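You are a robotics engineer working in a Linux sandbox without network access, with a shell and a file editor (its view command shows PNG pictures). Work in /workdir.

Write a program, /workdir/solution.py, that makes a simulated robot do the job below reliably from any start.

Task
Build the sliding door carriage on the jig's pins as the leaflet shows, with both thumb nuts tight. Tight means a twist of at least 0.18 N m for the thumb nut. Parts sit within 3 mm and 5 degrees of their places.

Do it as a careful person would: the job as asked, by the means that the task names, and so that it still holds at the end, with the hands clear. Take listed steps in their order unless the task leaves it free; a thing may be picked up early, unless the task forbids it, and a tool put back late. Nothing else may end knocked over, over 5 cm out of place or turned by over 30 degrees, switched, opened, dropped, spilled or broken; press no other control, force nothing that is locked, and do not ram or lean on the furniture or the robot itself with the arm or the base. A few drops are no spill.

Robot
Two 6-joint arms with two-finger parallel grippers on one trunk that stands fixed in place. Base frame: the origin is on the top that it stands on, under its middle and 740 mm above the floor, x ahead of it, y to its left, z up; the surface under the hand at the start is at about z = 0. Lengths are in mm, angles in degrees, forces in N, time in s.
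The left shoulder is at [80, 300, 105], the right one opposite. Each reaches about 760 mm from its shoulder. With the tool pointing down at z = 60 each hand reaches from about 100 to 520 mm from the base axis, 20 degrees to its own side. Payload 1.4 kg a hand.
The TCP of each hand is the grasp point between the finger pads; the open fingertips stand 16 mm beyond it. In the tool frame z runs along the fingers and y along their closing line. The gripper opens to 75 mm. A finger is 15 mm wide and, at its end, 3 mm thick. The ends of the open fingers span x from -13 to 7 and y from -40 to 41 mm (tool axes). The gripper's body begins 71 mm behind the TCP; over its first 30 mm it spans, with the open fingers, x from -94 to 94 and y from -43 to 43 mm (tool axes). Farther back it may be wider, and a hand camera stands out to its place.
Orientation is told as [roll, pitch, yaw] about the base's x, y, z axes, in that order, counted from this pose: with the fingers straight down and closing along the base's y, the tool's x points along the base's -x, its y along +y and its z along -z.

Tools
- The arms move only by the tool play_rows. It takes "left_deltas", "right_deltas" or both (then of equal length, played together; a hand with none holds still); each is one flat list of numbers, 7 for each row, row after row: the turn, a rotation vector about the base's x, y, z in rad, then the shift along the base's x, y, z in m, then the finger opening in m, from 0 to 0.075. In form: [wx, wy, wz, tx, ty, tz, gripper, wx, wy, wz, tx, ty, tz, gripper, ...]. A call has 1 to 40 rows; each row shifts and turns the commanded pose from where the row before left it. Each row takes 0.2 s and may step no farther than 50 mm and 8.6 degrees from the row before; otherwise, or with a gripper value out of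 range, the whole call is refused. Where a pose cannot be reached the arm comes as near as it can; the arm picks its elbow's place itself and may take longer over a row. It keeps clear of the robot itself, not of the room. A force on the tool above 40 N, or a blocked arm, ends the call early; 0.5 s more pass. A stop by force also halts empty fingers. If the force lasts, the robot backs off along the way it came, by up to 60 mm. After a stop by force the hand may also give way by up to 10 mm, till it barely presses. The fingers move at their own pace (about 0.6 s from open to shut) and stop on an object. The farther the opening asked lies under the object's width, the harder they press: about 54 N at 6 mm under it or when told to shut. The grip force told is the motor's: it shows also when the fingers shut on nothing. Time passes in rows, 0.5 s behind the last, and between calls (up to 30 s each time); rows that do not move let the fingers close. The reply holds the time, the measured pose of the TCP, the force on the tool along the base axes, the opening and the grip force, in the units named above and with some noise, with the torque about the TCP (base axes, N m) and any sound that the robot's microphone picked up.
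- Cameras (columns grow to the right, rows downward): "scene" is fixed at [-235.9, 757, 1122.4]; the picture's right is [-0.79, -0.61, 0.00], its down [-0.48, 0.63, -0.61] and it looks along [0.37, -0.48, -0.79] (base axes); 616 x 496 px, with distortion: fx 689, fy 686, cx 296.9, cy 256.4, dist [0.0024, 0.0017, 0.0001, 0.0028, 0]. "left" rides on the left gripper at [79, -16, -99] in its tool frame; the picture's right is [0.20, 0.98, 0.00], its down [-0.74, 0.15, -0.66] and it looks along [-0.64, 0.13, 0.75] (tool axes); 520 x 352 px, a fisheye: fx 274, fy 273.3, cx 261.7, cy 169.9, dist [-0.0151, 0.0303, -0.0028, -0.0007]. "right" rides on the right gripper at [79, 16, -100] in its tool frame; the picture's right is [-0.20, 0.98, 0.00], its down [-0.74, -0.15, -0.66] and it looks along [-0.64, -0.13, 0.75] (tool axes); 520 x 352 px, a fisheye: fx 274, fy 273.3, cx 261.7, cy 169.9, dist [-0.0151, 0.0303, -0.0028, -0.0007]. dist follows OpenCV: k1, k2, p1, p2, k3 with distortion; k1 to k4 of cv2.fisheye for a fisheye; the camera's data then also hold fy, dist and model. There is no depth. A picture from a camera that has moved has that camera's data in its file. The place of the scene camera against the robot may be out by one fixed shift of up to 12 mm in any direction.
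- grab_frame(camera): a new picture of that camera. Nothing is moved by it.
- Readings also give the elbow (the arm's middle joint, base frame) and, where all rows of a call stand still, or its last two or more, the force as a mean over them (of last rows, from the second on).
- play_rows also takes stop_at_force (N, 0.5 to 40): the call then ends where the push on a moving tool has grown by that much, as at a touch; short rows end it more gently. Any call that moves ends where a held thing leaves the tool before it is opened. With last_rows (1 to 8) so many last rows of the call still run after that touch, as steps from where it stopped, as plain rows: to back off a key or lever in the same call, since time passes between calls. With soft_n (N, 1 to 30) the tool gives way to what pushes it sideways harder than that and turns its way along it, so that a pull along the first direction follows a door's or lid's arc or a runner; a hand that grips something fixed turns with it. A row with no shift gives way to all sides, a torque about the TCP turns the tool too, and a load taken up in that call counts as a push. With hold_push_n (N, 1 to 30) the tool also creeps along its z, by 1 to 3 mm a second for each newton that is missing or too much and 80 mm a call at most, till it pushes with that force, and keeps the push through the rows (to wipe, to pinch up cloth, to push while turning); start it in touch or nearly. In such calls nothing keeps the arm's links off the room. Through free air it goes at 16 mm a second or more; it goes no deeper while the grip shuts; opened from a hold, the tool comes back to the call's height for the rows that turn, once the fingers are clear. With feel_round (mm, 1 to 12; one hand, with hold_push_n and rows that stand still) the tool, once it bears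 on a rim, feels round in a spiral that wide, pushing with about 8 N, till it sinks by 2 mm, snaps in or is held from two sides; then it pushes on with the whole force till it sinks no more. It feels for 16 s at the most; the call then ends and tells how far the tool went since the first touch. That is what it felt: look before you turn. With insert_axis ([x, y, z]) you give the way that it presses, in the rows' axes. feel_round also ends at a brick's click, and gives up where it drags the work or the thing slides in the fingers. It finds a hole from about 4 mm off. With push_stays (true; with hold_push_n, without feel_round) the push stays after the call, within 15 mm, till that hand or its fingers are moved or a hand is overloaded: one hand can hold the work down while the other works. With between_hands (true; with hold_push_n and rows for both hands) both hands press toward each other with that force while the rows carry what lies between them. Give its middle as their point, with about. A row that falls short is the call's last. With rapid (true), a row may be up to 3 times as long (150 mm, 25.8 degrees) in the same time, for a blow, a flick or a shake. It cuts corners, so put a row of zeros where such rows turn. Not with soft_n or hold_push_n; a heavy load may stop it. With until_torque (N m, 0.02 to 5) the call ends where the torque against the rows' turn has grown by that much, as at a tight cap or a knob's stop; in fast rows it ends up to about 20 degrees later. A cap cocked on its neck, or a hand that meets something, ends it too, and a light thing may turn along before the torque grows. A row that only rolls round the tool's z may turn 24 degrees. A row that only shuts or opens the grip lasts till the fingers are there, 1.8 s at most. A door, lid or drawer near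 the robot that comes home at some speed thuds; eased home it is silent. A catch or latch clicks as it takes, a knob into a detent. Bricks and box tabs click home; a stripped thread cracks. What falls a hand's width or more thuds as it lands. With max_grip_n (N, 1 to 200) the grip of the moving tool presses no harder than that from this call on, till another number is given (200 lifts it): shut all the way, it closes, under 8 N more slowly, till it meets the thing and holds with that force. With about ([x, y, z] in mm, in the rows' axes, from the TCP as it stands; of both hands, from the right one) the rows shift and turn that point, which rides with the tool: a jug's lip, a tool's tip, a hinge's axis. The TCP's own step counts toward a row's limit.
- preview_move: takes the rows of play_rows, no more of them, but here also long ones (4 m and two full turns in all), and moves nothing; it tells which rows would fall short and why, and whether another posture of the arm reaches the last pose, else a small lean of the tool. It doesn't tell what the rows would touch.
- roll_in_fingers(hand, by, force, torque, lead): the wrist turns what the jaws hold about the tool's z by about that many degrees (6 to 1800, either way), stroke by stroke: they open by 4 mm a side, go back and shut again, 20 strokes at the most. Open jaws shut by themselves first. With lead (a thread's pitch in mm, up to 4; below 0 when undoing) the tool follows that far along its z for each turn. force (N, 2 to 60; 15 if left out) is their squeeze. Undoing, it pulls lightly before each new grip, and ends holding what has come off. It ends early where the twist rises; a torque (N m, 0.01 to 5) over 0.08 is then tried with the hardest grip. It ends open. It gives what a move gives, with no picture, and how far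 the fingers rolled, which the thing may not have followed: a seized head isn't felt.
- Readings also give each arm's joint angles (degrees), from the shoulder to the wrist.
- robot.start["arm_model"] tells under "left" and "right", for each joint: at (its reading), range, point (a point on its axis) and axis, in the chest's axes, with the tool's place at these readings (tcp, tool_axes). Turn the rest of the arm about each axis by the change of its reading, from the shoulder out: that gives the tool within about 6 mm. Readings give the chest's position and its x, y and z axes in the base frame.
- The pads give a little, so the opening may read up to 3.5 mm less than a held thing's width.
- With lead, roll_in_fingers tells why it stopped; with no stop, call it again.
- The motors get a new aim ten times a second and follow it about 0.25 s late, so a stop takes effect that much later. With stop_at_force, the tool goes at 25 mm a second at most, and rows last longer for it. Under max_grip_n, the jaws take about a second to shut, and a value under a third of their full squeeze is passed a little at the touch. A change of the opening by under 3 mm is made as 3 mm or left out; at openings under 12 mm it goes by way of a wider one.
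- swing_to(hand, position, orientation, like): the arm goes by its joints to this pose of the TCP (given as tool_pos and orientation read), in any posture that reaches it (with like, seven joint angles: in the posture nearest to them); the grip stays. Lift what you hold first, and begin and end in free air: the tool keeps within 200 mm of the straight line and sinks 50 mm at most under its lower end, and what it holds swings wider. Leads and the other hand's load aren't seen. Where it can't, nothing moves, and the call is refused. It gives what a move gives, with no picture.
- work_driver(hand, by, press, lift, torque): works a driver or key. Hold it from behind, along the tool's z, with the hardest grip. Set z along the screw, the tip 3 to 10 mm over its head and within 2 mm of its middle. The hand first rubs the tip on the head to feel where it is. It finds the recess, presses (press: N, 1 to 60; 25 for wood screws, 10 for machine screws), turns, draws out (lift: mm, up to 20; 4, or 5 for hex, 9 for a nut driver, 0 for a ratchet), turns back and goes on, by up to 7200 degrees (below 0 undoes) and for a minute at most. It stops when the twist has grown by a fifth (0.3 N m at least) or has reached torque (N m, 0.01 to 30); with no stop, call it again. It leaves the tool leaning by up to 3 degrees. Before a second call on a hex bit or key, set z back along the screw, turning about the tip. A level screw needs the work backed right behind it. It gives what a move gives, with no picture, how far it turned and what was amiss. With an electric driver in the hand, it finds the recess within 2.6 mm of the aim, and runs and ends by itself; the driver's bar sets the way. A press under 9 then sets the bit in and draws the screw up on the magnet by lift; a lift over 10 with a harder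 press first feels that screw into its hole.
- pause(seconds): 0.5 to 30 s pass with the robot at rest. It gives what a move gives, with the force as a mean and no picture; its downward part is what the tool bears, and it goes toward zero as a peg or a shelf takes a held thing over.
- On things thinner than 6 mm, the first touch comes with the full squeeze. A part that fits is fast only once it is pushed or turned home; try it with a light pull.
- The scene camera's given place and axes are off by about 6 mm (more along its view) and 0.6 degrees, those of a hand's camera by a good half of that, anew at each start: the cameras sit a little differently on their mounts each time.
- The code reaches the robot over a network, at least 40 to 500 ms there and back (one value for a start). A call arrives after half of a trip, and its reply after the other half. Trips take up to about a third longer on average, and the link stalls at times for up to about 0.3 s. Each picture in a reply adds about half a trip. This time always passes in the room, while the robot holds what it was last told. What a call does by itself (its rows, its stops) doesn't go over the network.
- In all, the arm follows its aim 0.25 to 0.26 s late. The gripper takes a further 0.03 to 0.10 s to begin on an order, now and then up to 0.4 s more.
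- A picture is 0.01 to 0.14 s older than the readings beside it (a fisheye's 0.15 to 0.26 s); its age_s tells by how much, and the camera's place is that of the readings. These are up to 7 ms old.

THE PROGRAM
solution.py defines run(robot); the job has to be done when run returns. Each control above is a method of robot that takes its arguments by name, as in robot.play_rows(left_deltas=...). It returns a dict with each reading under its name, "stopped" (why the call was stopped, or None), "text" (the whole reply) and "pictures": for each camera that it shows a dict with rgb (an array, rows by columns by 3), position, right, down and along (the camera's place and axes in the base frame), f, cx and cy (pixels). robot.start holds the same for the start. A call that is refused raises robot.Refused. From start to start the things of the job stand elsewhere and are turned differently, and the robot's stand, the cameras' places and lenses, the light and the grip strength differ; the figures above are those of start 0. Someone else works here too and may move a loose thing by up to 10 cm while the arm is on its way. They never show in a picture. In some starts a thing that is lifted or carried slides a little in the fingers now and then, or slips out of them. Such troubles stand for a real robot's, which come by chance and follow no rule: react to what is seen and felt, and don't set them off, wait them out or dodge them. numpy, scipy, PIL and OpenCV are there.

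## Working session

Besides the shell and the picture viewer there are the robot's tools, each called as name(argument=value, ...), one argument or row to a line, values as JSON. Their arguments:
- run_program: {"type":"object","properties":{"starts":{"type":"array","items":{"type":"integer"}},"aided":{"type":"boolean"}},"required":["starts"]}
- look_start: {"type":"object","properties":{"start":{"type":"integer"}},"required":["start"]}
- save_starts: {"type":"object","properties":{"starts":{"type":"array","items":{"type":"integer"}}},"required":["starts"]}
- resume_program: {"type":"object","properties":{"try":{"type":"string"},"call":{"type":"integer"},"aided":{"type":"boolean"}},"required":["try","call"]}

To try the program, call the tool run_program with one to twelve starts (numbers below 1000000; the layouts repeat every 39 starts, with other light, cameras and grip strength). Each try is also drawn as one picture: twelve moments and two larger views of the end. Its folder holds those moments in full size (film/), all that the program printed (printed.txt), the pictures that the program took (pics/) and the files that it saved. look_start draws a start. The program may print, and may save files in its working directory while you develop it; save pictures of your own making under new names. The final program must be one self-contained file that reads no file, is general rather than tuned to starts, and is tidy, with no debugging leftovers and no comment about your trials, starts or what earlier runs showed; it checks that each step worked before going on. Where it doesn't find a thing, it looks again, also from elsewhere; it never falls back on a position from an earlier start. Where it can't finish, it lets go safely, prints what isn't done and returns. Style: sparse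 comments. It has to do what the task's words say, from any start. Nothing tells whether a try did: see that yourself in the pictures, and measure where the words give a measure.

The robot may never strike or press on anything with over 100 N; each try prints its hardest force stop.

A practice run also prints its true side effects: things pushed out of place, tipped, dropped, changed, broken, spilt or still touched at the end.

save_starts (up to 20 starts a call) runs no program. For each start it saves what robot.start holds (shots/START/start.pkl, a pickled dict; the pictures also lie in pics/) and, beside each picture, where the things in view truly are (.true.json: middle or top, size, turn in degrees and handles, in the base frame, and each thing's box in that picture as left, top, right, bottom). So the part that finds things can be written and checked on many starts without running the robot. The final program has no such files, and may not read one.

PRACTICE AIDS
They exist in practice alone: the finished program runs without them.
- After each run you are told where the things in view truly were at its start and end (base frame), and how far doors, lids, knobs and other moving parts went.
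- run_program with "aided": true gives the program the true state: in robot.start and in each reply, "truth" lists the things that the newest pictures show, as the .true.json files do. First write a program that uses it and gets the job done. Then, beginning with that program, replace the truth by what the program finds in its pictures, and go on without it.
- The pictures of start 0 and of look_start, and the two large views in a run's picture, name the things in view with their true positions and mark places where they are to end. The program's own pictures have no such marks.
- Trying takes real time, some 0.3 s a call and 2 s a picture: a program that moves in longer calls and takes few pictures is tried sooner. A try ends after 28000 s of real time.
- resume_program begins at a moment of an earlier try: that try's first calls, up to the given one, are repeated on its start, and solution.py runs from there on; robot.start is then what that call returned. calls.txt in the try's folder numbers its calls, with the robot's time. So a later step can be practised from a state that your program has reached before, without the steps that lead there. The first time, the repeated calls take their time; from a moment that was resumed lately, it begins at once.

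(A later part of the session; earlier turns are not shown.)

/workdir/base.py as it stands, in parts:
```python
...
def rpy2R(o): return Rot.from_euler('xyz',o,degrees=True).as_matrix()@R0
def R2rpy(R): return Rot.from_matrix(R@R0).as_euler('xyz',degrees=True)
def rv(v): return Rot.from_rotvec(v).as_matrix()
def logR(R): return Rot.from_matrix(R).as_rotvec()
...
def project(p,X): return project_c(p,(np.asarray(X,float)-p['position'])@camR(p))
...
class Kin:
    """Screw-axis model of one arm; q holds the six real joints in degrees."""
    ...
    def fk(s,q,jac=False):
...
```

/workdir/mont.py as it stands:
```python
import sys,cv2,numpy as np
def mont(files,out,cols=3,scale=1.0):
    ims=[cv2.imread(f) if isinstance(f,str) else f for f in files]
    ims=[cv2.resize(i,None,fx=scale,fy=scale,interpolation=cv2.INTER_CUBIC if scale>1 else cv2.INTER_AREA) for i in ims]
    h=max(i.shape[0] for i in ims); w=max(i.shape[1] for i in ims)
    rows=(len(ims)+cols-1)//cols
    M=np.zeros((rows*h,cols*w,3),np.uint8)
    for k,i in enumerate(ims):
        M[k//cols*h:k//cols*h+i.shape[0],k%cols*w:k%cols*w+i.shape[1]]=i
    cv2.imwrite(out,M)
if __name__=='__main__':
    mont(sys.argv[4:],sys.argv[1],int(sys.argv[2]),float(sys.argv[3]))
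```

View /workdir/v/a.png

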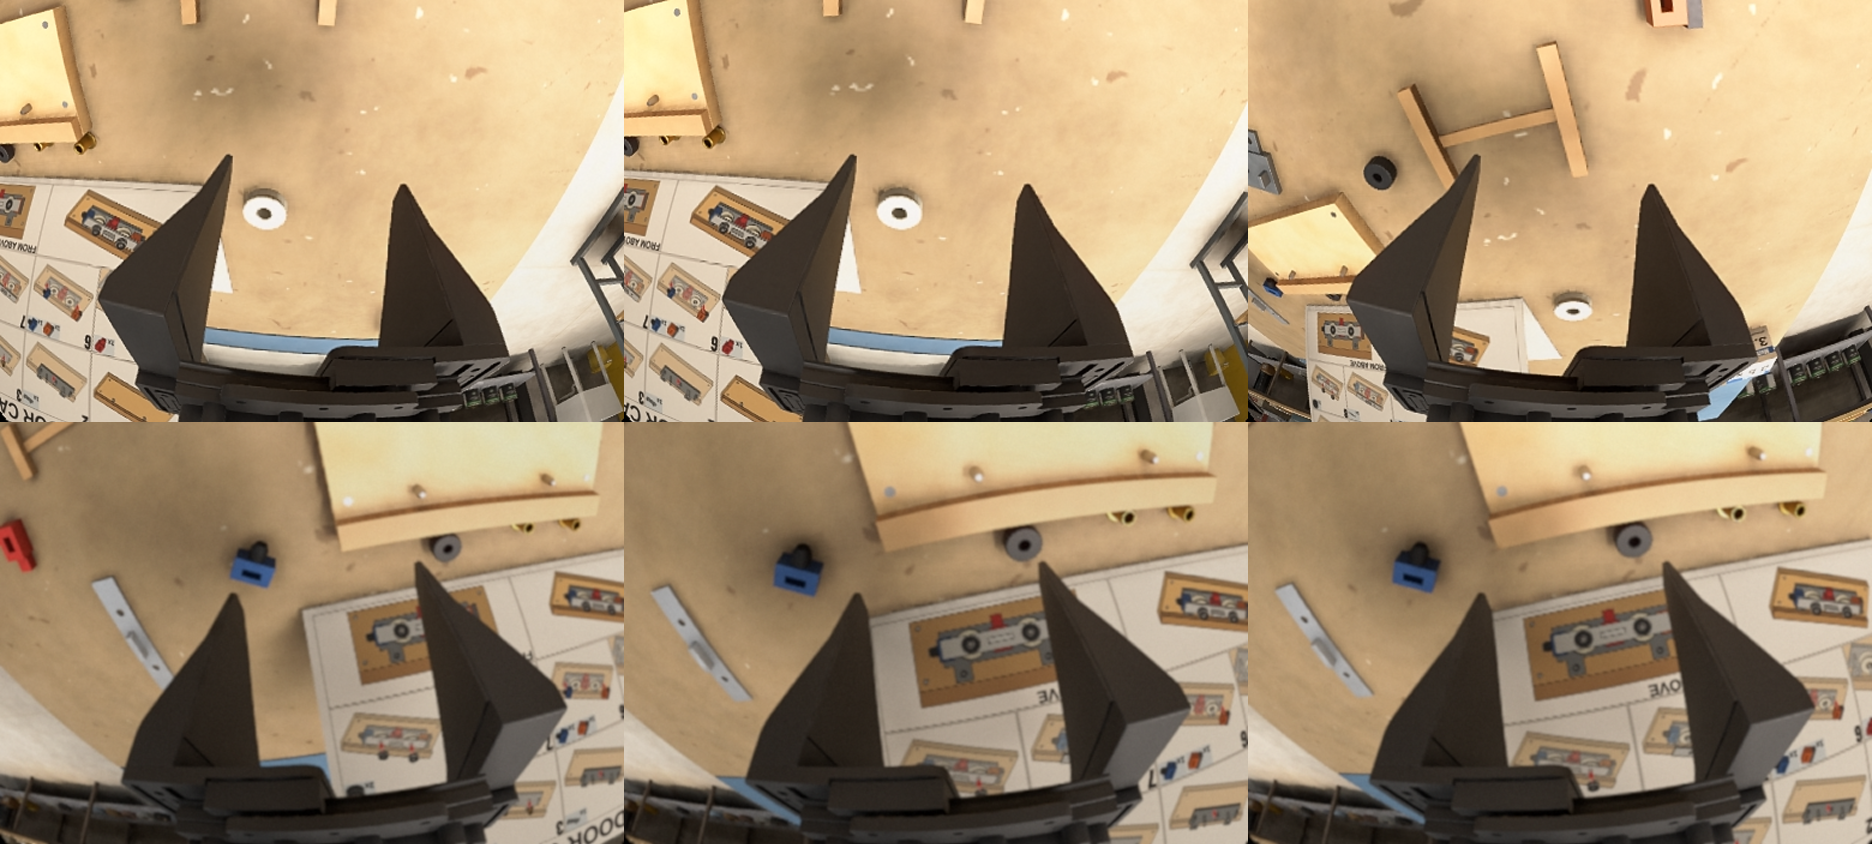

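```bash
cd /workdir; cat > exlib.py <<'E'
import pickle
class X:
    def __init__(s,robot):
        s.r=robot; s.st=dict(robot.start); s.log=[]; s.g={'left':75,'right':75}
        s.K={h:Kin(robot.start['arm_model'][h],np.array(robot.start['chest position'])) for h in s.g}
        s.truth=robot.start.get('truth')
    def pose(s,h): return np.array(s.st[h+'_tool_pos'],float), rpy2R(s.st[h+'_orientation'])
    def q(s,h): return np.array(s.st[h+'_joint angles'])[Kin.REAL]
    def rows(s,h,rows,**kw):
        r=s.r.play_rows(**{h+'_deltas':[float(x) for row in rows for x in row]},**kw); s.st.update(r)
        if r['stopped'] or 'out of reach' in r['text']: print('!!',r['stopped'],[l for l in r['text'].split('\n') if 'reach' in l])
        return r
    def ik(s,h,p,R):
        sg=1 if h=='left' else -1
        az=np.degrees(np.arctan2(p[1]-sg*300,p[0]-60))
        yaw=(np.degrees(np.arctan2(-R[1,0],-R[0,0]))-az+180)%360-180
        return s.K[h].ik(np.array(p,float),R,[-sg*az,25,75,60,90,sg*yaw],4)
    def go(s,h,p,R,g=None,still=2,quiet=False):
        if g is not None: s.g[h]=g
        q1=s.ik(h,p,R)
        if q1 is None: print('no ik',h,p,R2rpy(R)); return False
        q0=s.q(h); K=s.K[h]; n=1
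        while True:
            P=[s.pose(h)]+[K.fk(q0+(q1-q0)*t) for t in np.arange(1,n+1)/n]
            rows=[[*logR(b[1]@a[1].T),*((b[0]-a[0])/1000),s.g[h]/1000] for a,b in zip(P,P[1:])]
            A=np.array(rows)
            if np.linalg.norm(A[:,:3],axis=1).max()<0.14 and np.linalg.norm(A[:,3:6],axis=1).max()<0.035: break
            n+=1
        rows+=[[0]*6+[s.g[h]/1000]]*still
        for i in range(0,len(rows),40): r=s.rows(h,rows[i:i+40])
        if not quiet: print(h,'cmd',np.round(p,1),np.round(R2rpy(R),1),'got',r[h+'_tool_pos'],r[h+'_orientation'],r[h+'_ft_force'],r['time'])
        return True
    def d(s,h,dp,w=(0,0,0),n=1,still=2,g=None,**kw):
        if g is not None: s.g[h]=g
        return s.rows(h,[[*(np.array(w)/n),*(np.array(dp)/n/1000),s.g[h]/1000]]*n+[[0]*6+[s.g[h]/1000]]*still,**kw)
    def pic(s,c,tag=''):
        r=s.r.grab_frame(camera=c); p=r['pictures'][c]
        s.log.append(dict(cam=c,tag=tag,pic=p,st={k:v for k,v in s.st.items() if k not in('pictures','text','truth')},truth=r.get('truth')))
        return p
    def save(s): pickle.dump(s.log,open('log.pkl','wb'))
def toolR(h,p,tilt,yaw):
    az=np.arctan2(p[1]-(300 if h=='left' else -300),p[0]-60)
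    return rv([0,0,az])@rv([0,-np.radians(tilt),0])@rpy2R([0,0,yaw])
E
cat > ex2.py <<'E'
def run(robot):
    x=X(robot); h='right'
    x.go('left',[250,450,150],toolR('left',[250,450,150],10,0))
    def view(p,tilt,yaw,tag='',g=None):
        if x.go(h,p,toolR(h,p,tilt,yaw),g): x.pic(h,tag)
    for p,t,y in [([400,-300,150],10,0),([400,-200,160],15,0),([380,-130,160],15,0),([380,-130,160],15,-60),([380,-130,130],10,60),([400,-130,100],0,0),([400,-130,100],0,-45),([400,-130,100],0,-100),([380,-130,100],0,45),([380,-130,100],0,100),
                  ([400,-60,100],10,0),([420,-200,80],0,0),([360,-130,200],25,0),([400,-130,240],35,0),([300,-130,130],0,0),([300,-30,130],0,0),([300,-30,130],10,-60)]:
        view(p,t,y,'jig')
    for g in (60,45,30,20,10,0,75):
        x.d(h,[0,0,0],g=g,still=4); x.pic(h,'grip%d'%g)
    for p,t,y in [([222,-151,130],0,0),([222,-151,85],0,0),([222,-151,85],0,50),([222,-151,85],0,108),([222,-151,85],0,-40),([222,-151,85],0,-72),([222,-151,85],0,-110),([200,-190,70],0,108),([245,-110,70],0,108),([200,-190,70],0,-72),([245,-110,70],0,-72)]:
        view(p,t,y,'frame')
    for tag,c in [('wheel',(237,-304)),('block',(356,-553)),('buffer',(448,-325))]:
        x.go(h,x.pose(h)[0]*[1,1,0]+[0,0,120],x.pose(h)[1])
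        view([*c,110],5,0,tag)
        for y in (0,-55,-110,55,110): view([*c,48],0,y,tag)
    x.go(h,[448,-325,100],x.pose(h)[1])
    view([500,-485,100],20,0,'bar')
    for t,y in ((15,0),(10,-68),(10,-110),(15,22),(10,70),(10,110)): view([505,-485,60],t,y,'bar')
    view([450,-400,150],20,0,'free')
    for p,t,y in [([430,-200,130],20,-20),([450,-200,170],25,-15),([470,-120,200],30,-20),([440,-60,200],30,-30),([420,0,160],30,-30)]:
        view(p,t,y,'leaf')
    x.go(h,[250,-450,150],toolR(h,[250,-450,150],10,0))
    x.pic('scene')
    h='left'
    for tag,c in [('wiper',(233,300)),('nut',(308,61))]:
        x.go(h,x.pose(h)[0]*[1,1,0]+[0,0,120],x.pose(h)[1])
        view([*c,110],5,0,tag)
        for y in (0,-55,-110,55,110): view([*c,48],0,y,tag)
    x.go(h,[308,61,110],x.pose(h)[1])
    view([380,0,130],20,0,'jig'); view([440,-10,90],25,0,'bush');view([455,-15,65],20,0,'bush');view([455,-15,65],20,60,'bush')
    x.go(h,[400,50,140],toolR(h,[400,50,150],20,0))
    x.go(h,[350,250,100],toolR(h,[350,250,100],0,0))
    for dp in [(2,0,0)]*5+[(-1,0,0)]*6+[(0,1,0)]*6+[(0,-.5,0)]*8+[(0,0,-1)]*5+[(0,0,1)]*5:
        r=x.d(h,dp); print(dp,r['left_tool_pos'],r['left_orientation'],r['left_ft_force'],r['time'])
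    x.save()
E
cat base.py exlib.py ex2.py > solution.py
```

```text
(no output)
```

run_program(
  starts=[4],
  aided=true,
)

```text
start 4: the program ran to its end; ended at 267 s after 209 calls; force stops 0; side effects: none; picture: runs/005_start4/film.png
truly, at the start (base frame, mm): carriage frame middle [222.0, -151.0, 22.0], turned 60.0 degrees; axle bush middle [460.0, -18.0, 10.0], turned 3.0 degrees; grooved door wheel middle [533.0, 176.0, 8.0], turned -68.0 degrees; axle bush middle [457.0, -80.0, 10.0], turned -89.0 degrees; grooved door wheel middle [237.0, -304.0, 8.0], turned -91.0 degrees; anti-jump block middle [356.0, -553.0, 9.0], turned 77.0 degrees; end buffer middle [448.0, -325.0, 9.0], turned 146.0 degrees; track wiper middle [233.0, 300.0, 9.0], turned -92.0 degrees; cover bar middle [510.0, -485.0, 9.0], turned 177.0 degrees; thumb nut middle [308.0, 61.0, 8.0], turned -8.0 degrees; thumb nut middle [469.0, -163.0, 8.0], turned 149.0 degrees; leaflet middle [608.0, -89.0, 133.0], turned -89.0 degrees; taped screw carton middle [750.0, 410.0, 30.0], turned -84.0 degrees
truly, at the end (base frame, mm): carriage frame middle [222.0, -151.0, 22.0], turned 60.0 degrees; axle bush middle [460.0, -18.0, 10.0], turned 3.0 degrees; axle bush middle [457.0, -80.0, 10.0], turned -89.0 degrees; grooved door wheel middle [237.0, -304.0, 8.0], turned -91.0 degrees; anti-jump block middle [356.0, -553.0, 9.0], turned 77.0 degrees; end buffer middle [448.0, -325.0, 9.0], turned 146.0 degrees; track wiper middle [233.0, 300.0, 9.0], turned -92.0 degrees; cover bar middle [510.0, -485.0, 9.0], turned 177.0 degrees; thumb nut middle [308.0, 61.0, 8.0], turned -8.0 degrees; thumb nut middle [469.0, -163.0, 8.0], turned 149.0 degrees;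 leaflet middle [608.0, -89.0, 133.0], turned -89.0 degrees; taped screw carton middle [750.0, 410.0, 30.0], turned -84.0 degrees
 -0.3, -10.2] [-0.7, 0.1, 0.3] 228.7
(2, 0, 0) [354.1, 250.4, 102.1] [0.0, -0.3, -10.2] [-0.6, -0.3, -0.4] 229.9
(2, 0, 0) [356.3, 249.8, 102.5] [0.0, -0.4, -10.2] [-1.3, -0.6, -0.7] 231.0
(2, 0, 0) [358.0, 250.4, 103.1] [0.1, -0.4, -10.1] [-1.1, 0.1, 0.2] 232.2
(-1, 0, 0) [358.0, 250.1, 103.1] [0.1, -0.4, -10.2] [-0.6, -0.4, -0.4] 233.3
(-1, 0, 0) [357.7, 250.1, 102.9] [0.1, -0.3, -10.2] [0.6, -1.4, 1.2] 234.5
(-1, 0, 0) [355.8, 250.8, 101.8] [0.0, -0.1, -10.2] [-0.4, 0.9, 0.3] 235.6
(-1, 0, 0) [355.5, 251.0, 102.0] [0.1, -0.1, -10.2] [0.2, -1.0, -0.9] 236.9
(-1, 0, 0) [354.5, 250.6, 102.4] [0.0, -0.1, -10.2] [0.9, -0.4, -0.2] 238.0
(-1, 0, 0) [353.4, 250.8, 102.2] [0.0, 0.0, -10.2] [0.5, 0.6, 0.7] 239.2
(0, 1, 0) [353.4, 250.8, 102.2] [0.0, 0.0, -10.2] [0.4, 0.7, 0.3] 240.3
(0, 1, 0) [353.2, 251.5, 102.4] [0.1, 0.0, -10.2] [0.1, -0.5, 0.8] 241.5
(0, 1, 0) [353.1, 251.6, 102.4] [0.1, 0.0, -10.2] [1.2, 0.5, -0.5] 242.7
(0, 1, 0) [353.3, 253.0, 102.3] [0.1, 0.0, -10.2] [0.1, -0.4, -0.3] 243.8
(0, 1, 0) [353.5, 253.7, 102.4] [0.1, 0.0, -10.2] [0.5, -0.5, -0.2] 245.0
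(0, 1, 0) [353.1, 254.9, 102.2] [0.1, 0.0, -10.2] [1.5, -1.2, 1.0] 246.1
(0, -0.5, 0) [353.1, 254.7, 102.2] [0.1, 0.0, -10.2] [0.1, -0.1, 0.6] 247.3
(0, -0.5, 0) [353.1, 254.7, 102.2] [0.1, 0.0, -10.2] [0.4, -0.8, 0.7] 248.4
(0, -0.5, 0) [353.0, 254.8, 102.2] [0.1, 0.0, -10.2] [0.9, -1.0, 0.4] 249.6
(0, -0.5, 0) [352.5, 254.0, 102.2] [0.1, 0.1, -10.3] [0.5, -0.8, 0.0] 250.8
(0, -0.5, 0) [352.5, 254.0, 102.2] [0.1, 0.1, -10.3] [-0.1, 0.1, 0.0] 251.9
(0, -0.5, 0) [352.4, 253.6, 102.2] [0.1, 0.1, -10.3] [0.5, 0.6, 0.7] 253.1
(0, -0.5, 0) [352.4, 253.3, 101.9] [0.1, 0.1, -10.3] [0.9, -0.3, -0.3] 254.2
(0, -0.5, 0) [352.2, 252.4, 102.2] [0.1, 0.1, -10.4] [-0.5, -0.4, 0.4] 255.4
(0, 0, -1) [352.5, 252.4, 102.1] [0.1, 0.0, -10.4] [0.2, 0.0, -0.7] 256.5
(0, 0, -1) [353.3, 252.4, 101.9] [0.1, -0.1, -10.4] [1.0, -0.4, 0.8] 257.7
(0, 0, -1) [352.8, 252.7, 101.2] [0.1, 0.0, -10.3] [0.4, -0.7, -0.5] 258.8
(0, 0, -1) [352.5, 253.0, 100.1] [0.1, 0.0, -10.3] [0.9, -0.3, 0.1] 260.0
(0, 0, -1) [352.5, 253.0, 98.5] [0.1, 0.0, -10.3] [-0.2, -1.1, -0.4] 261.1
(0, 0, 1) [352.5, 253.0, 98.6] [0.1, 0.0, -10.3] [0.3, 0.5, -0.8] 262.3
(0, 0, 1) [352.4, 252.8, 98.7] [0.1, 0.0, -10.3] [0.3, 0.2, -0.3] 263.5
(0, 0, 1) [352.1, 252.9, 99.1] [0.1, 0.1, -10.3] [0.1, -0.4, 0.8] 264.6
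(0, 0, 1) [351.7, 253.0, 99.6] [0.1, 0.2, -10.3] [-0.9, -0.1, -0.2] 265.8
(0, 0, 1) [351.8, 253.2, 100.8] [0.1, 0.2, -10.3] [-1.0, 0.7, -0.6] 266.9
```

```bash
cd /workdir; grep -v '^(' runs/005_start4/printed.txt | cut -c1-150 | awk 'NR%3==0 || /!!|no ik/'; python3 - <<'E'
import pickle,cv2
from mont import mont
L=pickle.load(open('runs/005_start4/log.pkl','rb'))
print([(i,l['tag']) for i,l in enumerate(L)])
def im(i):
    a=L[i]['pic']['rgb'][...,::-1].copy(); a=cv2.rotate(a,cv2.ROTATE_180); cv2.putText(a,str(i),(5,20),0,.7,(0,0,255),2); return a
mont([im(i) for i,l in enumerate(L) if l['tag']=='leaf'][:6],'v/a.png',3,1.25)
mont([im(i) for i,l in enumerate(L) if l['tag']=='frame'][1:10],'v/b.png',3,1.2)
E
```

```text
right cmd [ 400 -200  160] [ -0.  -15.   16.4] got [400.9, -201.7, 158.3] [0.2, -15.1, 16.5] [0.8, -0.6, 0.1] 5.5
right cmd [ 380 -130  130] [-8.7 -5.  88.4] got [379.4, -131.6, 132.6] [-8.5, -5.5, 87.5] [1.1, -0.2, 1.4] 14.1
right cmd [ 400 -130  100] [  0.    0.  -73.4] got [400.6, -130.3, 99.8] [-0.2, -0.1, -73.1] [0.5, -0.4, 0.5] 21.4
right cmd [400 -60 100] [  0.  -10.   35.2] got [398.9, -61.8, 102.5] [-0.2, -9.8, 35.9] [-1.4, -0.5, -0.4] 32.4
right cmd [ 400 -130  240] [  0.  -35.   26.6] got [397.3, -130.2, 241.8] [0.0, -34.8, 26.5] [-0.5, -0.1, -0.7] 37.9
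no ik right [300, -30, 130] [ 0.          0.         48.36646066]
right cmd [300 -30 130] [  8.7  -5.  -12. ] got [298.4, -31.3, 127.7] [8.5, -4.2, -11.8] [-0.9, 0.5, -0.3] 42.2
right cmd [ 222 -151   85] [ 0.   0.  92.6] got [221.6, -149.9, 84.5] [0.0, 0.1, 92.6] [-0.5, 0.3, 0.2] 61.4
right cmd [ 222 -151   85] [  0.    0.  -29.4] got [224.9, -149.3, 86.0] [0.5, -0.1, -29.1] [0.1, 0.4, -0.6] 70.9
right cmd [ 245 -110   70] [  0.    0.  153.8] got [241.8, -112.6, 68.0] [0.1, -0.2, 154.0] [0.1, -0.5, 0.1] 81.1
right cmd [ 242.1 -111.9  120. ] [ -0.6   0.2 -26.9] got [242.8, -111.1, 119.6] [-0.7, 0.3, -26.9] [-0.5, -0.7, -0.4] 90.0
right cmd [ 237 -304   48] [  0.    0.  -56.3] got [239.2, -304.0, 46.4] [0.1, 0.2, -55.8] [0.4, -0.6, -0.2] 96.1
!! None ["right hand out of reach, approached as far as the arm can: row 15 (row 15: the arm would meet the robot's body; short by 3.0 mm and 8.0 degr
right cmd [ 237 -304   48] [ 0.   0.  53.7] got [205.6, -296.9, 48.1] [-0.2, 0.0, -3.5] [0.5, 0.4, -1.2] 102.2
!! None ["right hand out of reach, approached as far as the arm can: row 1 (row 1: the arm would meet the robot's body; short by 4.0 mm and 8.0 degree
right cmd [ 205.6 -296.9  120. ] [-0.2  0.  -3.5] got [206.4, -296.5, 117.4] [-0.2, 0.3, -3.0] [0.8, -0.5, -0.5] 104.7
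right cmd [ 356 -553   48] [  0.    0.  -95.5] got [355.2, -551.2, 43.7] [-0.3, 0.4, -95.2] [0.0, -1.3, 0.7] 111.8
right cmd [ 356 -553   48] [ 0.   0.  69.5] got [357.1, -555.1, 43.5] [0.7, -0.2, 69.5] [1.2, -1.9, 0.6] 121.9
right cmd [ 448 -325   48] [ 0.   0.  -3.7] got [449.4, -325.0, 50.2] [-0.2, -0.6, -4.0] [2.2, 0.2, -0.6] 128.0
right cmd [ 448 -325   48] [ 0.   0.  51.3] got [446.2, -326.3, 50.3] [0.0, -0.4, 50.3] [-0.7, 0.4, 0.2] 138.1
right cmd [ 500 -485  100] [  0.  -20.  -22.8] got [498.8, -482.7, 104.4] [-0.6, -19.7, -22.2] [-0.5, 0.8, -0.2] 146.3
right cmd [ 505 -485   60] [   9.4    3.4 -132.3] got [504.6, -483.8, 60.2] [9.2, 3.4, -132.2] [0.1, -1.5, -0.1] 152.8
right cmd [ 505 -485   60] [-9.4  3.4 87.1] got [504.5, -484.3, 58.9] [-9.1, 3.2, 87.2] [1.3, 0.3, 0.5] 161.8
right cmd [ 450 -200  170] [  6.9 -24.1  -2.1] got [448.1, -199.6, 169.4] [7.1, -24.2, -2.8] [-0.2, -0.5, -0.2] 169.1
right cmd [420   0 160] [ 16.1 -25.7   6.1] got [420.8, -2.0, 162.9] [16.4, -25.5, 5.7] [-0.2, 0.8, 0.3] 173.8
left cmd [233 300 110] [ 0. -5.  0.] got [234.2, 300.5, 110.1] [-0.3, -5.7, -0.2] [0.4, -0.5, -0.7] 181.8
left cmd [233 300  48] [   0.    0. -110.] got [233.7, 300.4, 48.7] [0.2, 0.2, -109.9] [1.7, 0.3, 0.0] 188.2
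!! None ["left hand out of reach, approached as far as the arm can: row 11 (row 11: the arm would meet the robot's body; short by 1.0 mm and 4.0 degre
!! None ["left hand out of reach, approached as far as the arm can: row 1 (row 1: the arm would meet the robot's body; short by 4.0 mm and 8.0 degrees
left cmd [308  61 110] [  0.   -5.  -43.9] got [305.9, 62.4, 114.4] [-0.1, -5.1, -43.8] [0.1, 0.0, -0.1] 196.5
left cmd [308  61  48] [   0.     0.  -153.9] got [307.1, 62.4, 48.1] [0.0, -0.1, -154.0] [0.1, 0.4, -0.1] 202.8
left cmd [308  61 110] [ 0.4 -0.2 66.2] got [307.3, 60.4, 110.0] [0.4, -0.2, 66.5] [0.0, 0.3, 0.0] 212.1
left cmd [455 -15  65] [  0.  -20.  -38.6] got [454.2, -17.1, 63.5] [0.1, -20.5, -38.9] [-1.5, 1.2, -1.8] 218.8
left cmd [350 250 100] [ 0.   0.  -9.8] got [350.7, 249.7, 100.7] [0.0, -0.4, -10.1] [0.7, -0.1, -0.3] 226.4
[(0, 'jig'), (1, 'jig'), (2, 'jig'), (3, 'jig'), (4, 'jig'), (5, 'jig'), (6, 'jig'), (7, 'jig'), (8, 'jig'), (9, 'jig'), (10, 'jig'), (11, 'jig'), (12, 'jig'), (13, 'jig'), (14, 'jig'), (15, 'jig'), (16, 'grip60'), (17, 'grip45'), (18, 'grip30'), (19, 'grip20'), (20, 'grip10'), (21, 'grip0'), (22, 'grip75'), (23, 'frame'), (24, 'frame'), (25, 'frame'), (26, 'frame'), (27, 'frame'), (28, 'frame'), (29, 'frame'), (30, 'frame'), (31, 'frame'), (32, 'frame'), (33, 'frame'), (34, 'wheel'), (35, 'wheel'), (36, 'wheel'), (37, 'wheel'), (38, 'wheel'), (39, 'wheel'), (40, 'block'), (41, 'block'), (42, 'block'), (43, 'block'), (44, 'block'), (45, 'block'), (46, 'buffer'), (47, 'buffer'), (48, 'buffer'), (49, 'buffer'), (50, 'buffer'), (51, 'buffer'), (52, 'bar'), (53, 'bar'), (54, 'bar'), (55, 'bar'), (56, 'bar'), (57, 'bar'), (58, 'bar'), (59, 'free'), (60, 'leaf'), (61, 'leaf'), (62, 'leaf'), (63, 'leaf'), (64, 'leaf'), (65, ''), (66, 'wiper'),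 (67, 'wiper'), (68, 'wiper'), (69, 'wiper'), (70, 'wiper'), (71, 'wiper'), (72, 'nut'), (73, 'nut'), (74, 'nut'), (75, 'nut'), (76, 'nut'), (77, 'nut'), (78, 'jig'), (79, 'bush'), (80, 'bush'), (81, 'bush')]
```

View /workdir/v/a.png

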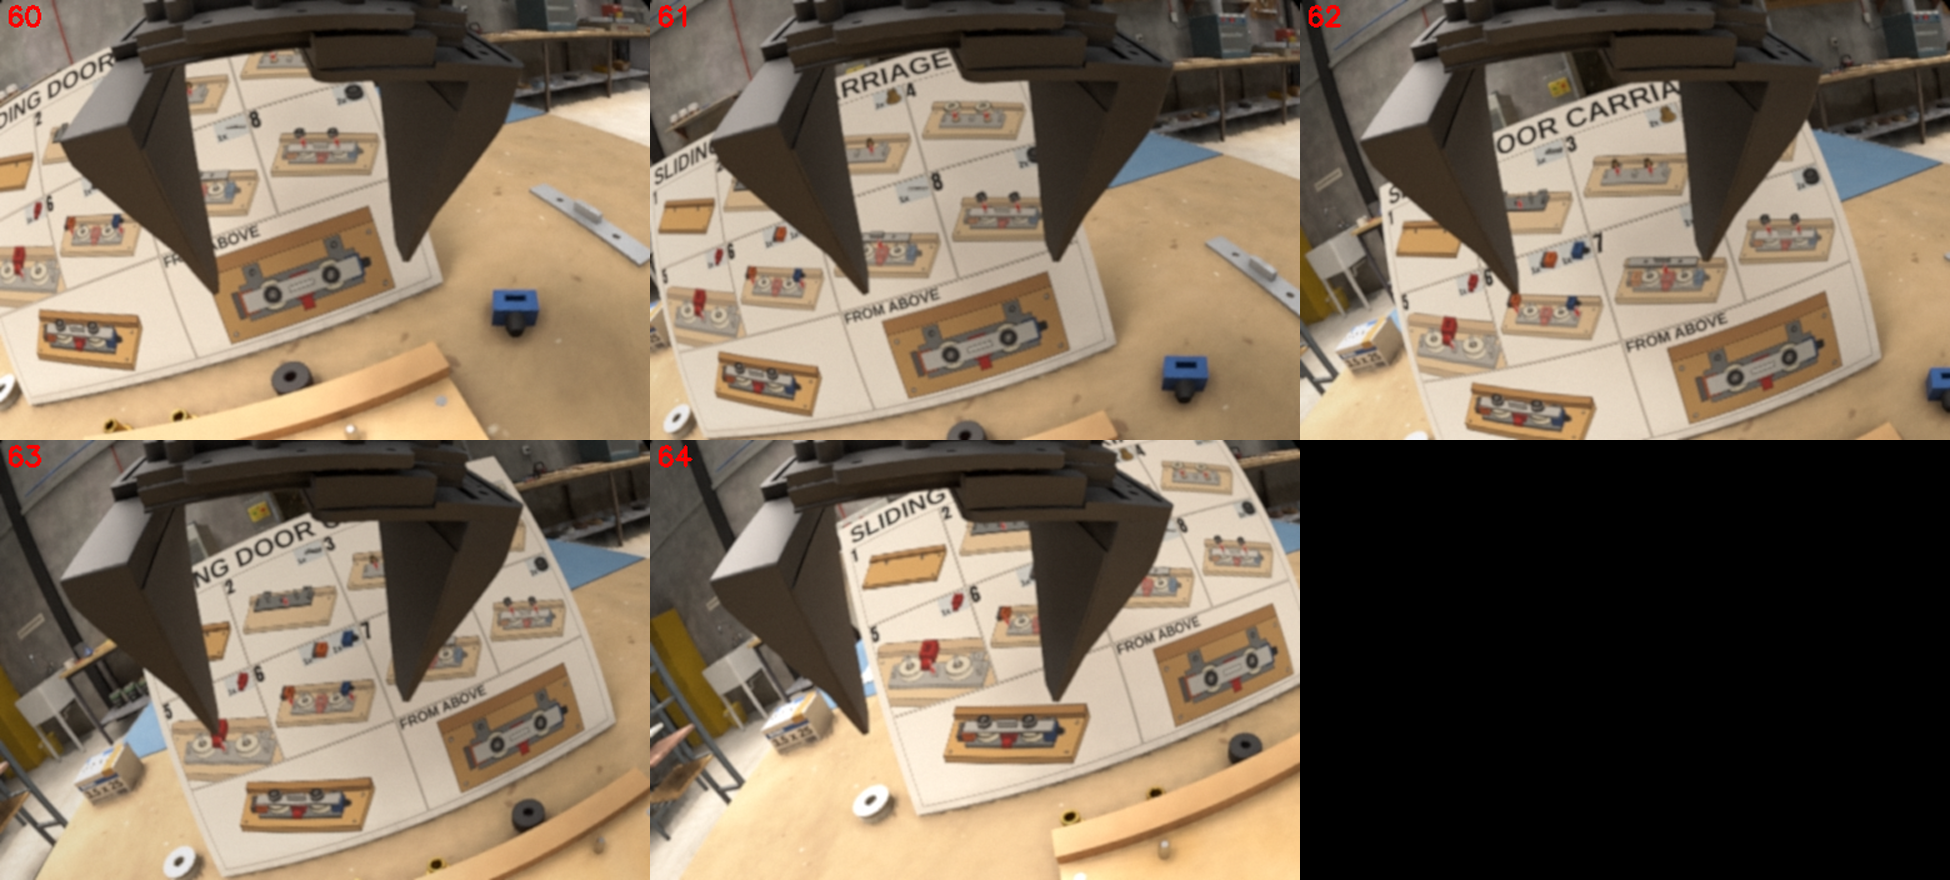

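View /workdir/v/b.png

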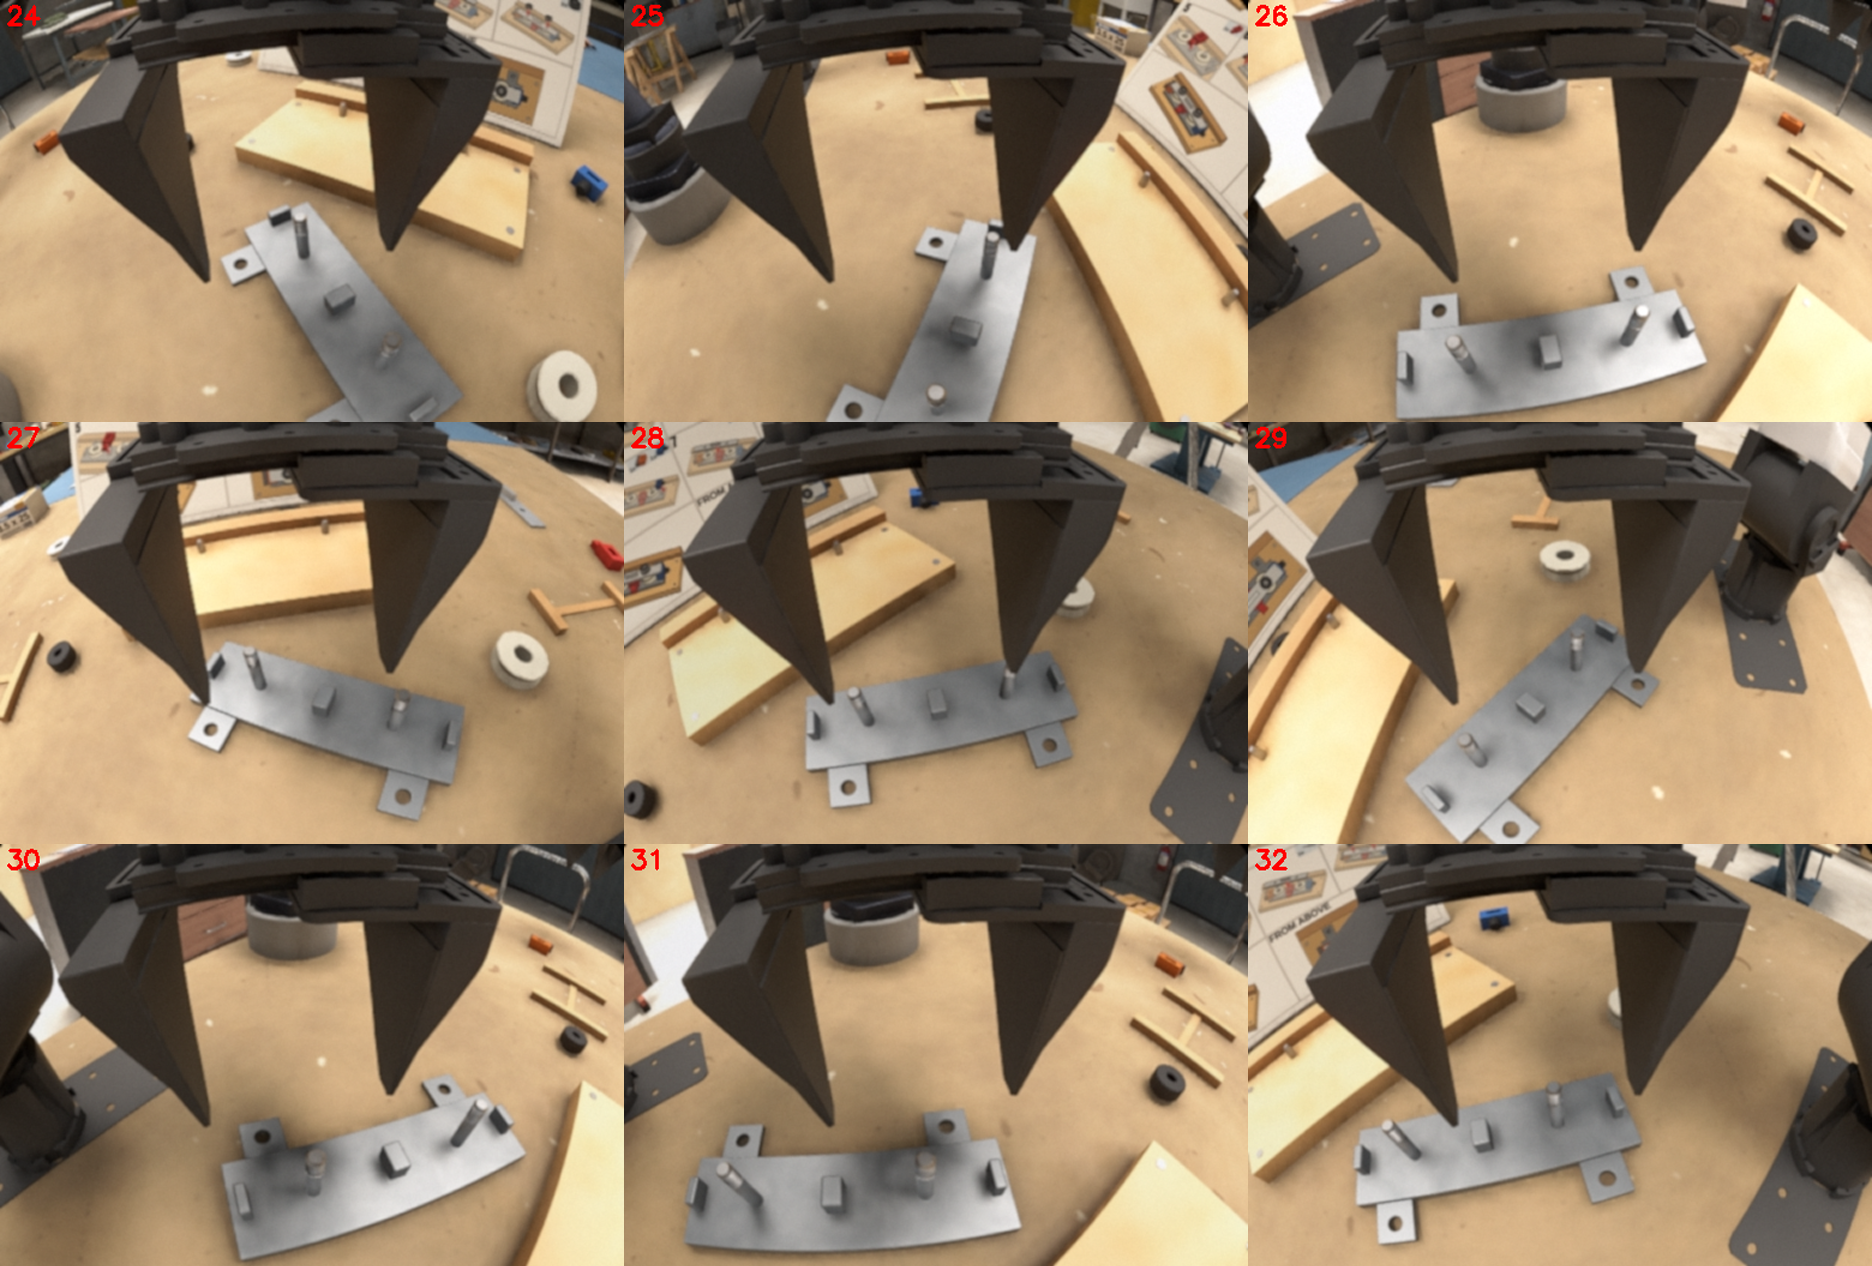

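```bash
cd /workdir; python3 - <<'E'
import pickle,cv2
from mont import mont
from base import *
L=pickle.load(open('runs/005_start4/log.pkl','rb'))
C={'wheel':(237,-304,8),'block':(356,-553,9),'buffer':(448,-325,9),'wiper':(233,300,9),'nut':(308,61,8),'bush':(460,-18,9),'bar':(510,-485,9)}
def crop(i,c,w=50,s=3):
    p=L[i]['pic']; u,v=project(p,c)
    a=cv2.getRectSubPix(p['rgb'][...,::-1].copy(),(2*w,2*w),(u,v)); a=cv2.rotate(a,cv2.ROTATE_180)
    a=cv2.resize(a,(300,300),interpolation=cv2.INTER_CUBIC); cv2.putText(a,str(i),(5,20),0,.7,(0,0,255),2); return a
ims=[]
for i in [35,36,37,79,80,81,41,42,43,44,45,73,47,48,49,50,51,74,67,68,69,70,71,75]:
    ims.append(crop(i,C[L[i]['tag']],60 if L[i]['tag'] in('block','wheel') else 50))
mont(ims,'v/a.png',6,1)
E
```

```text
(no output)
```

View /workdir/v/a.png

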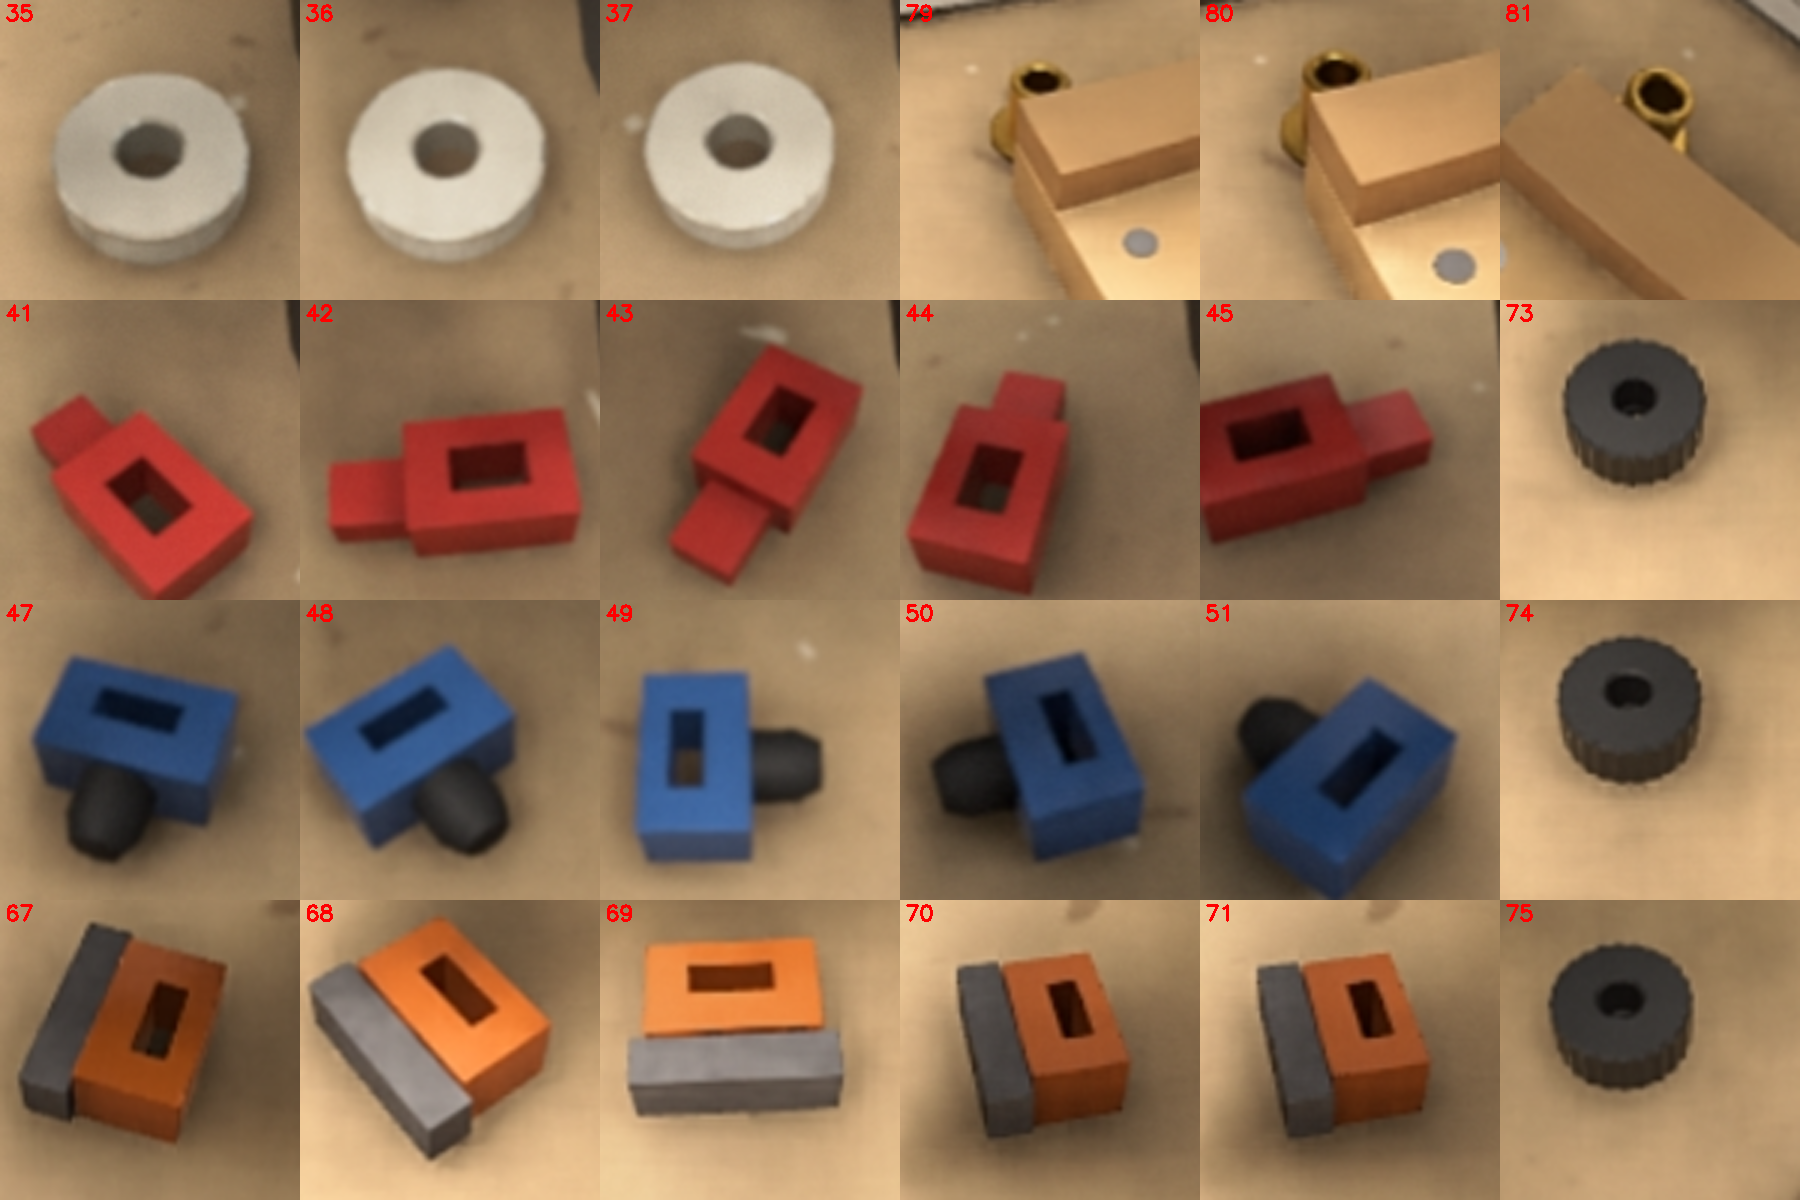

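```bash
cd /workdir; cat > tools.py <<'E'
from base import *
from mont import mont
import pickle
def rect(p,c,yaw,z,hw,hh,s,grid=10):
    xs=(np.arange(int(2*hw*s))+.5)/s-hw; ys=hh-(np.arange(int(2*hh*s))+.5)/s
    G=np.stack([*np.meshgrid(xs,ys),np.zeros((len(ys),len(xs)))],-1)@rv([0,0,np.radians(yaw)]).T+[c[0],c[1],z]
    uv=project(p,G).astype(np.float32)
    a=cv2.remap(p['rgb'][...,::-1].copy(),uv[...,0],uv[...,1],cv2.INTER_CUBIC)
    if grid:
        o=a.copy()
        for x in np.arange(-(hw//grid)*grid,hw+1,grid): cv2.line(o,(int((x+hw)*s),0),(int((x+hw)*s),9999),(0,0,255) if x==0 else (0,255,0),1)
        for y in np.arange(-(hh//grid)*grid,hh+1,grid): cv2.line(o,(0,int((hh-y)*s)),(9999,int((hh-y)*s)),(0,0,255) if y==0 else (0,255,0),1)
        a=cv2.addWeighted(a,.75,o,.25,0)
    return a
E
python3 - <<'E'
from tools import *
L=pickle.load(open('runs/005_start4/log.pkl','rb'))
a=rect(L[28]['pic'],(222,-151),60,6,100,50,4.5)
b=rect(L[2]['pic'],(386,-133),-89,15,150,80,3)
c=rect(L[54]['pic'],(510,-485),177,4,100,30,4.5)
d=np.hstack([rect(L[42]['pic'],(356,-553),77,18,33,35,4.5),rect(L[49]['pic'],(448,-325),146,18,33,35,4.5),rect(L[69]['pic'],(233,300),-92,18,33,35,4.5)])
mont([a,b,c,d],'v/a.png',2,1)
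E
```

```text
(no output)
```

View /workdir/v/a.png

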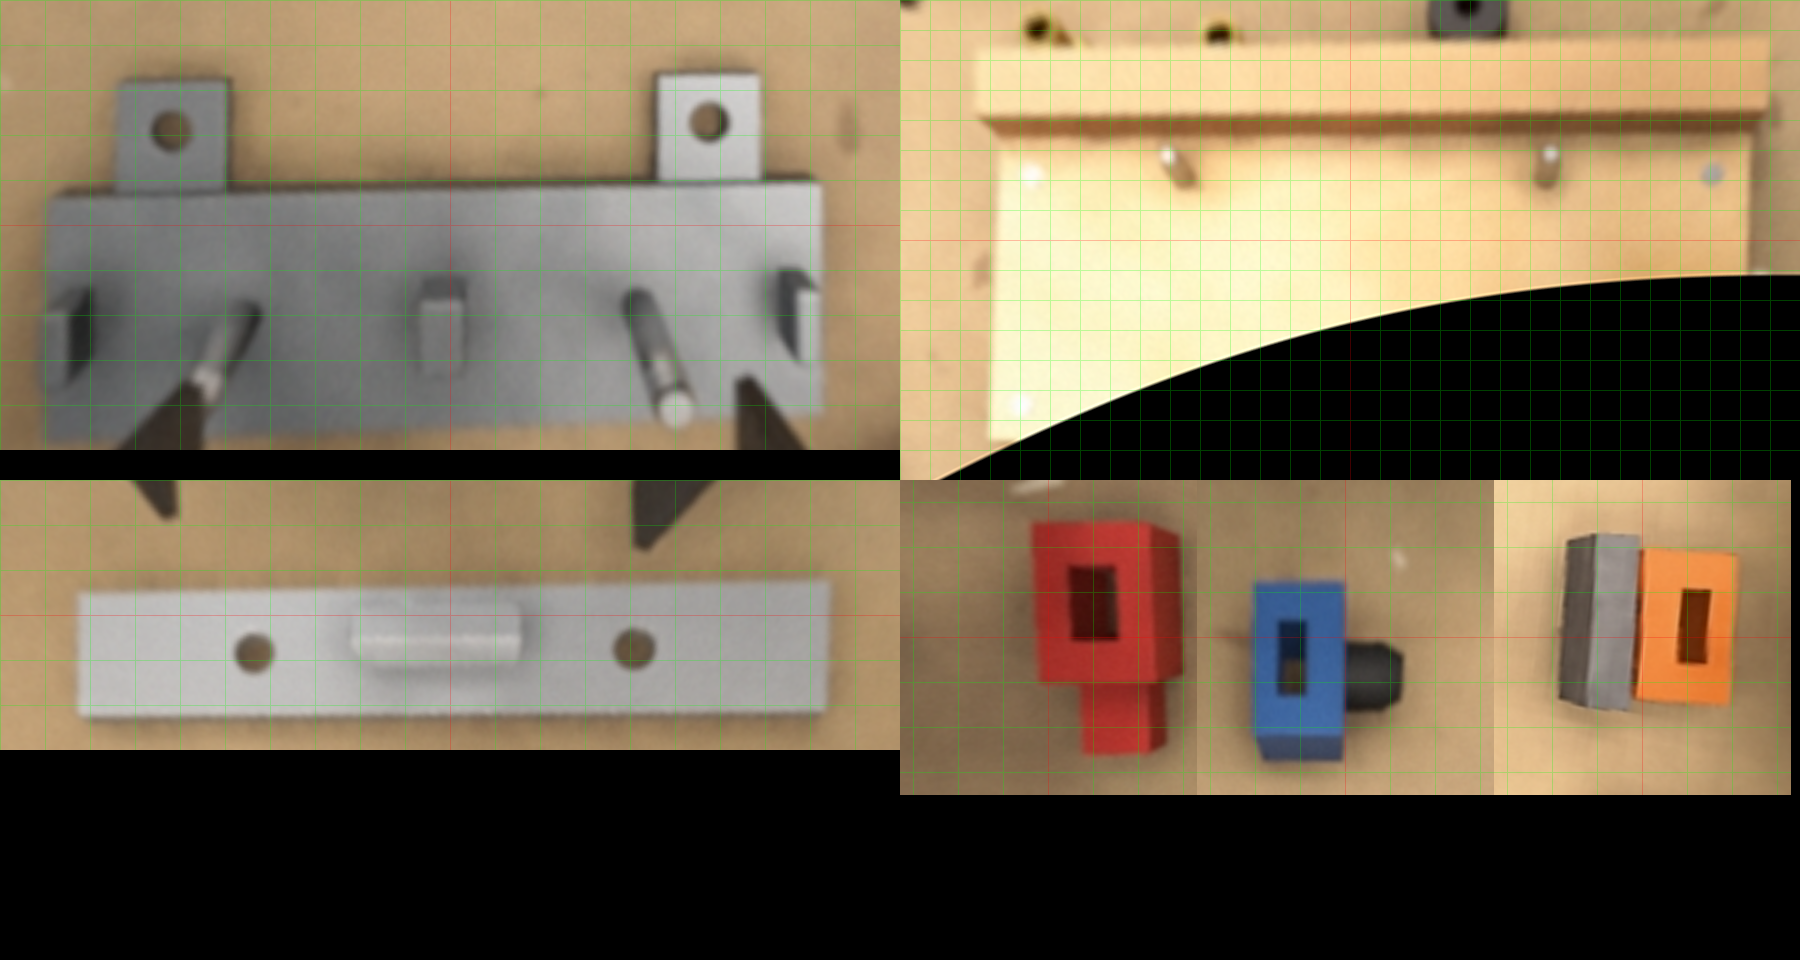

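```bash
cd /workdir; python3 - <<'E'
from tools import *
L=pickle.load(open('runs/005_start4/log.pkl','rb'))
ims=[]
for i in (22,17,19,21):
    a=L[i]['pic']['rgb'][...,::-1].copy(); a=(255*(a/255.)**0.6).astype(np.uint8); a=cv2.resize(a[100:,60:500],None,fx=2,fy=2,interpolation=cv2.INTER_CUBIC)
    for x in range(100,500,50): cv2.line(a,((x-60)*2+1,0),((x-60)*2+1,12),(0,0,255)); cv2.putText(a,str(x),((x-60)*2-15,28),0,.5,(0,0,255))
    for y in range(150,350,50): cv2.line(a,(0,(y-100)*2+1),(12,(y-100)*2+1),(0,0,255)); cv2.putText(a,str(y),(14,(y-100)*2+5),0,.5,(0,0,255))
    print(L[i]['st']['right_gripper_width'])
    ims.append(a)
mont(ims,'v/a.png',2,1)
E
```

```text
74.2
44.9
20.1
0.0
```

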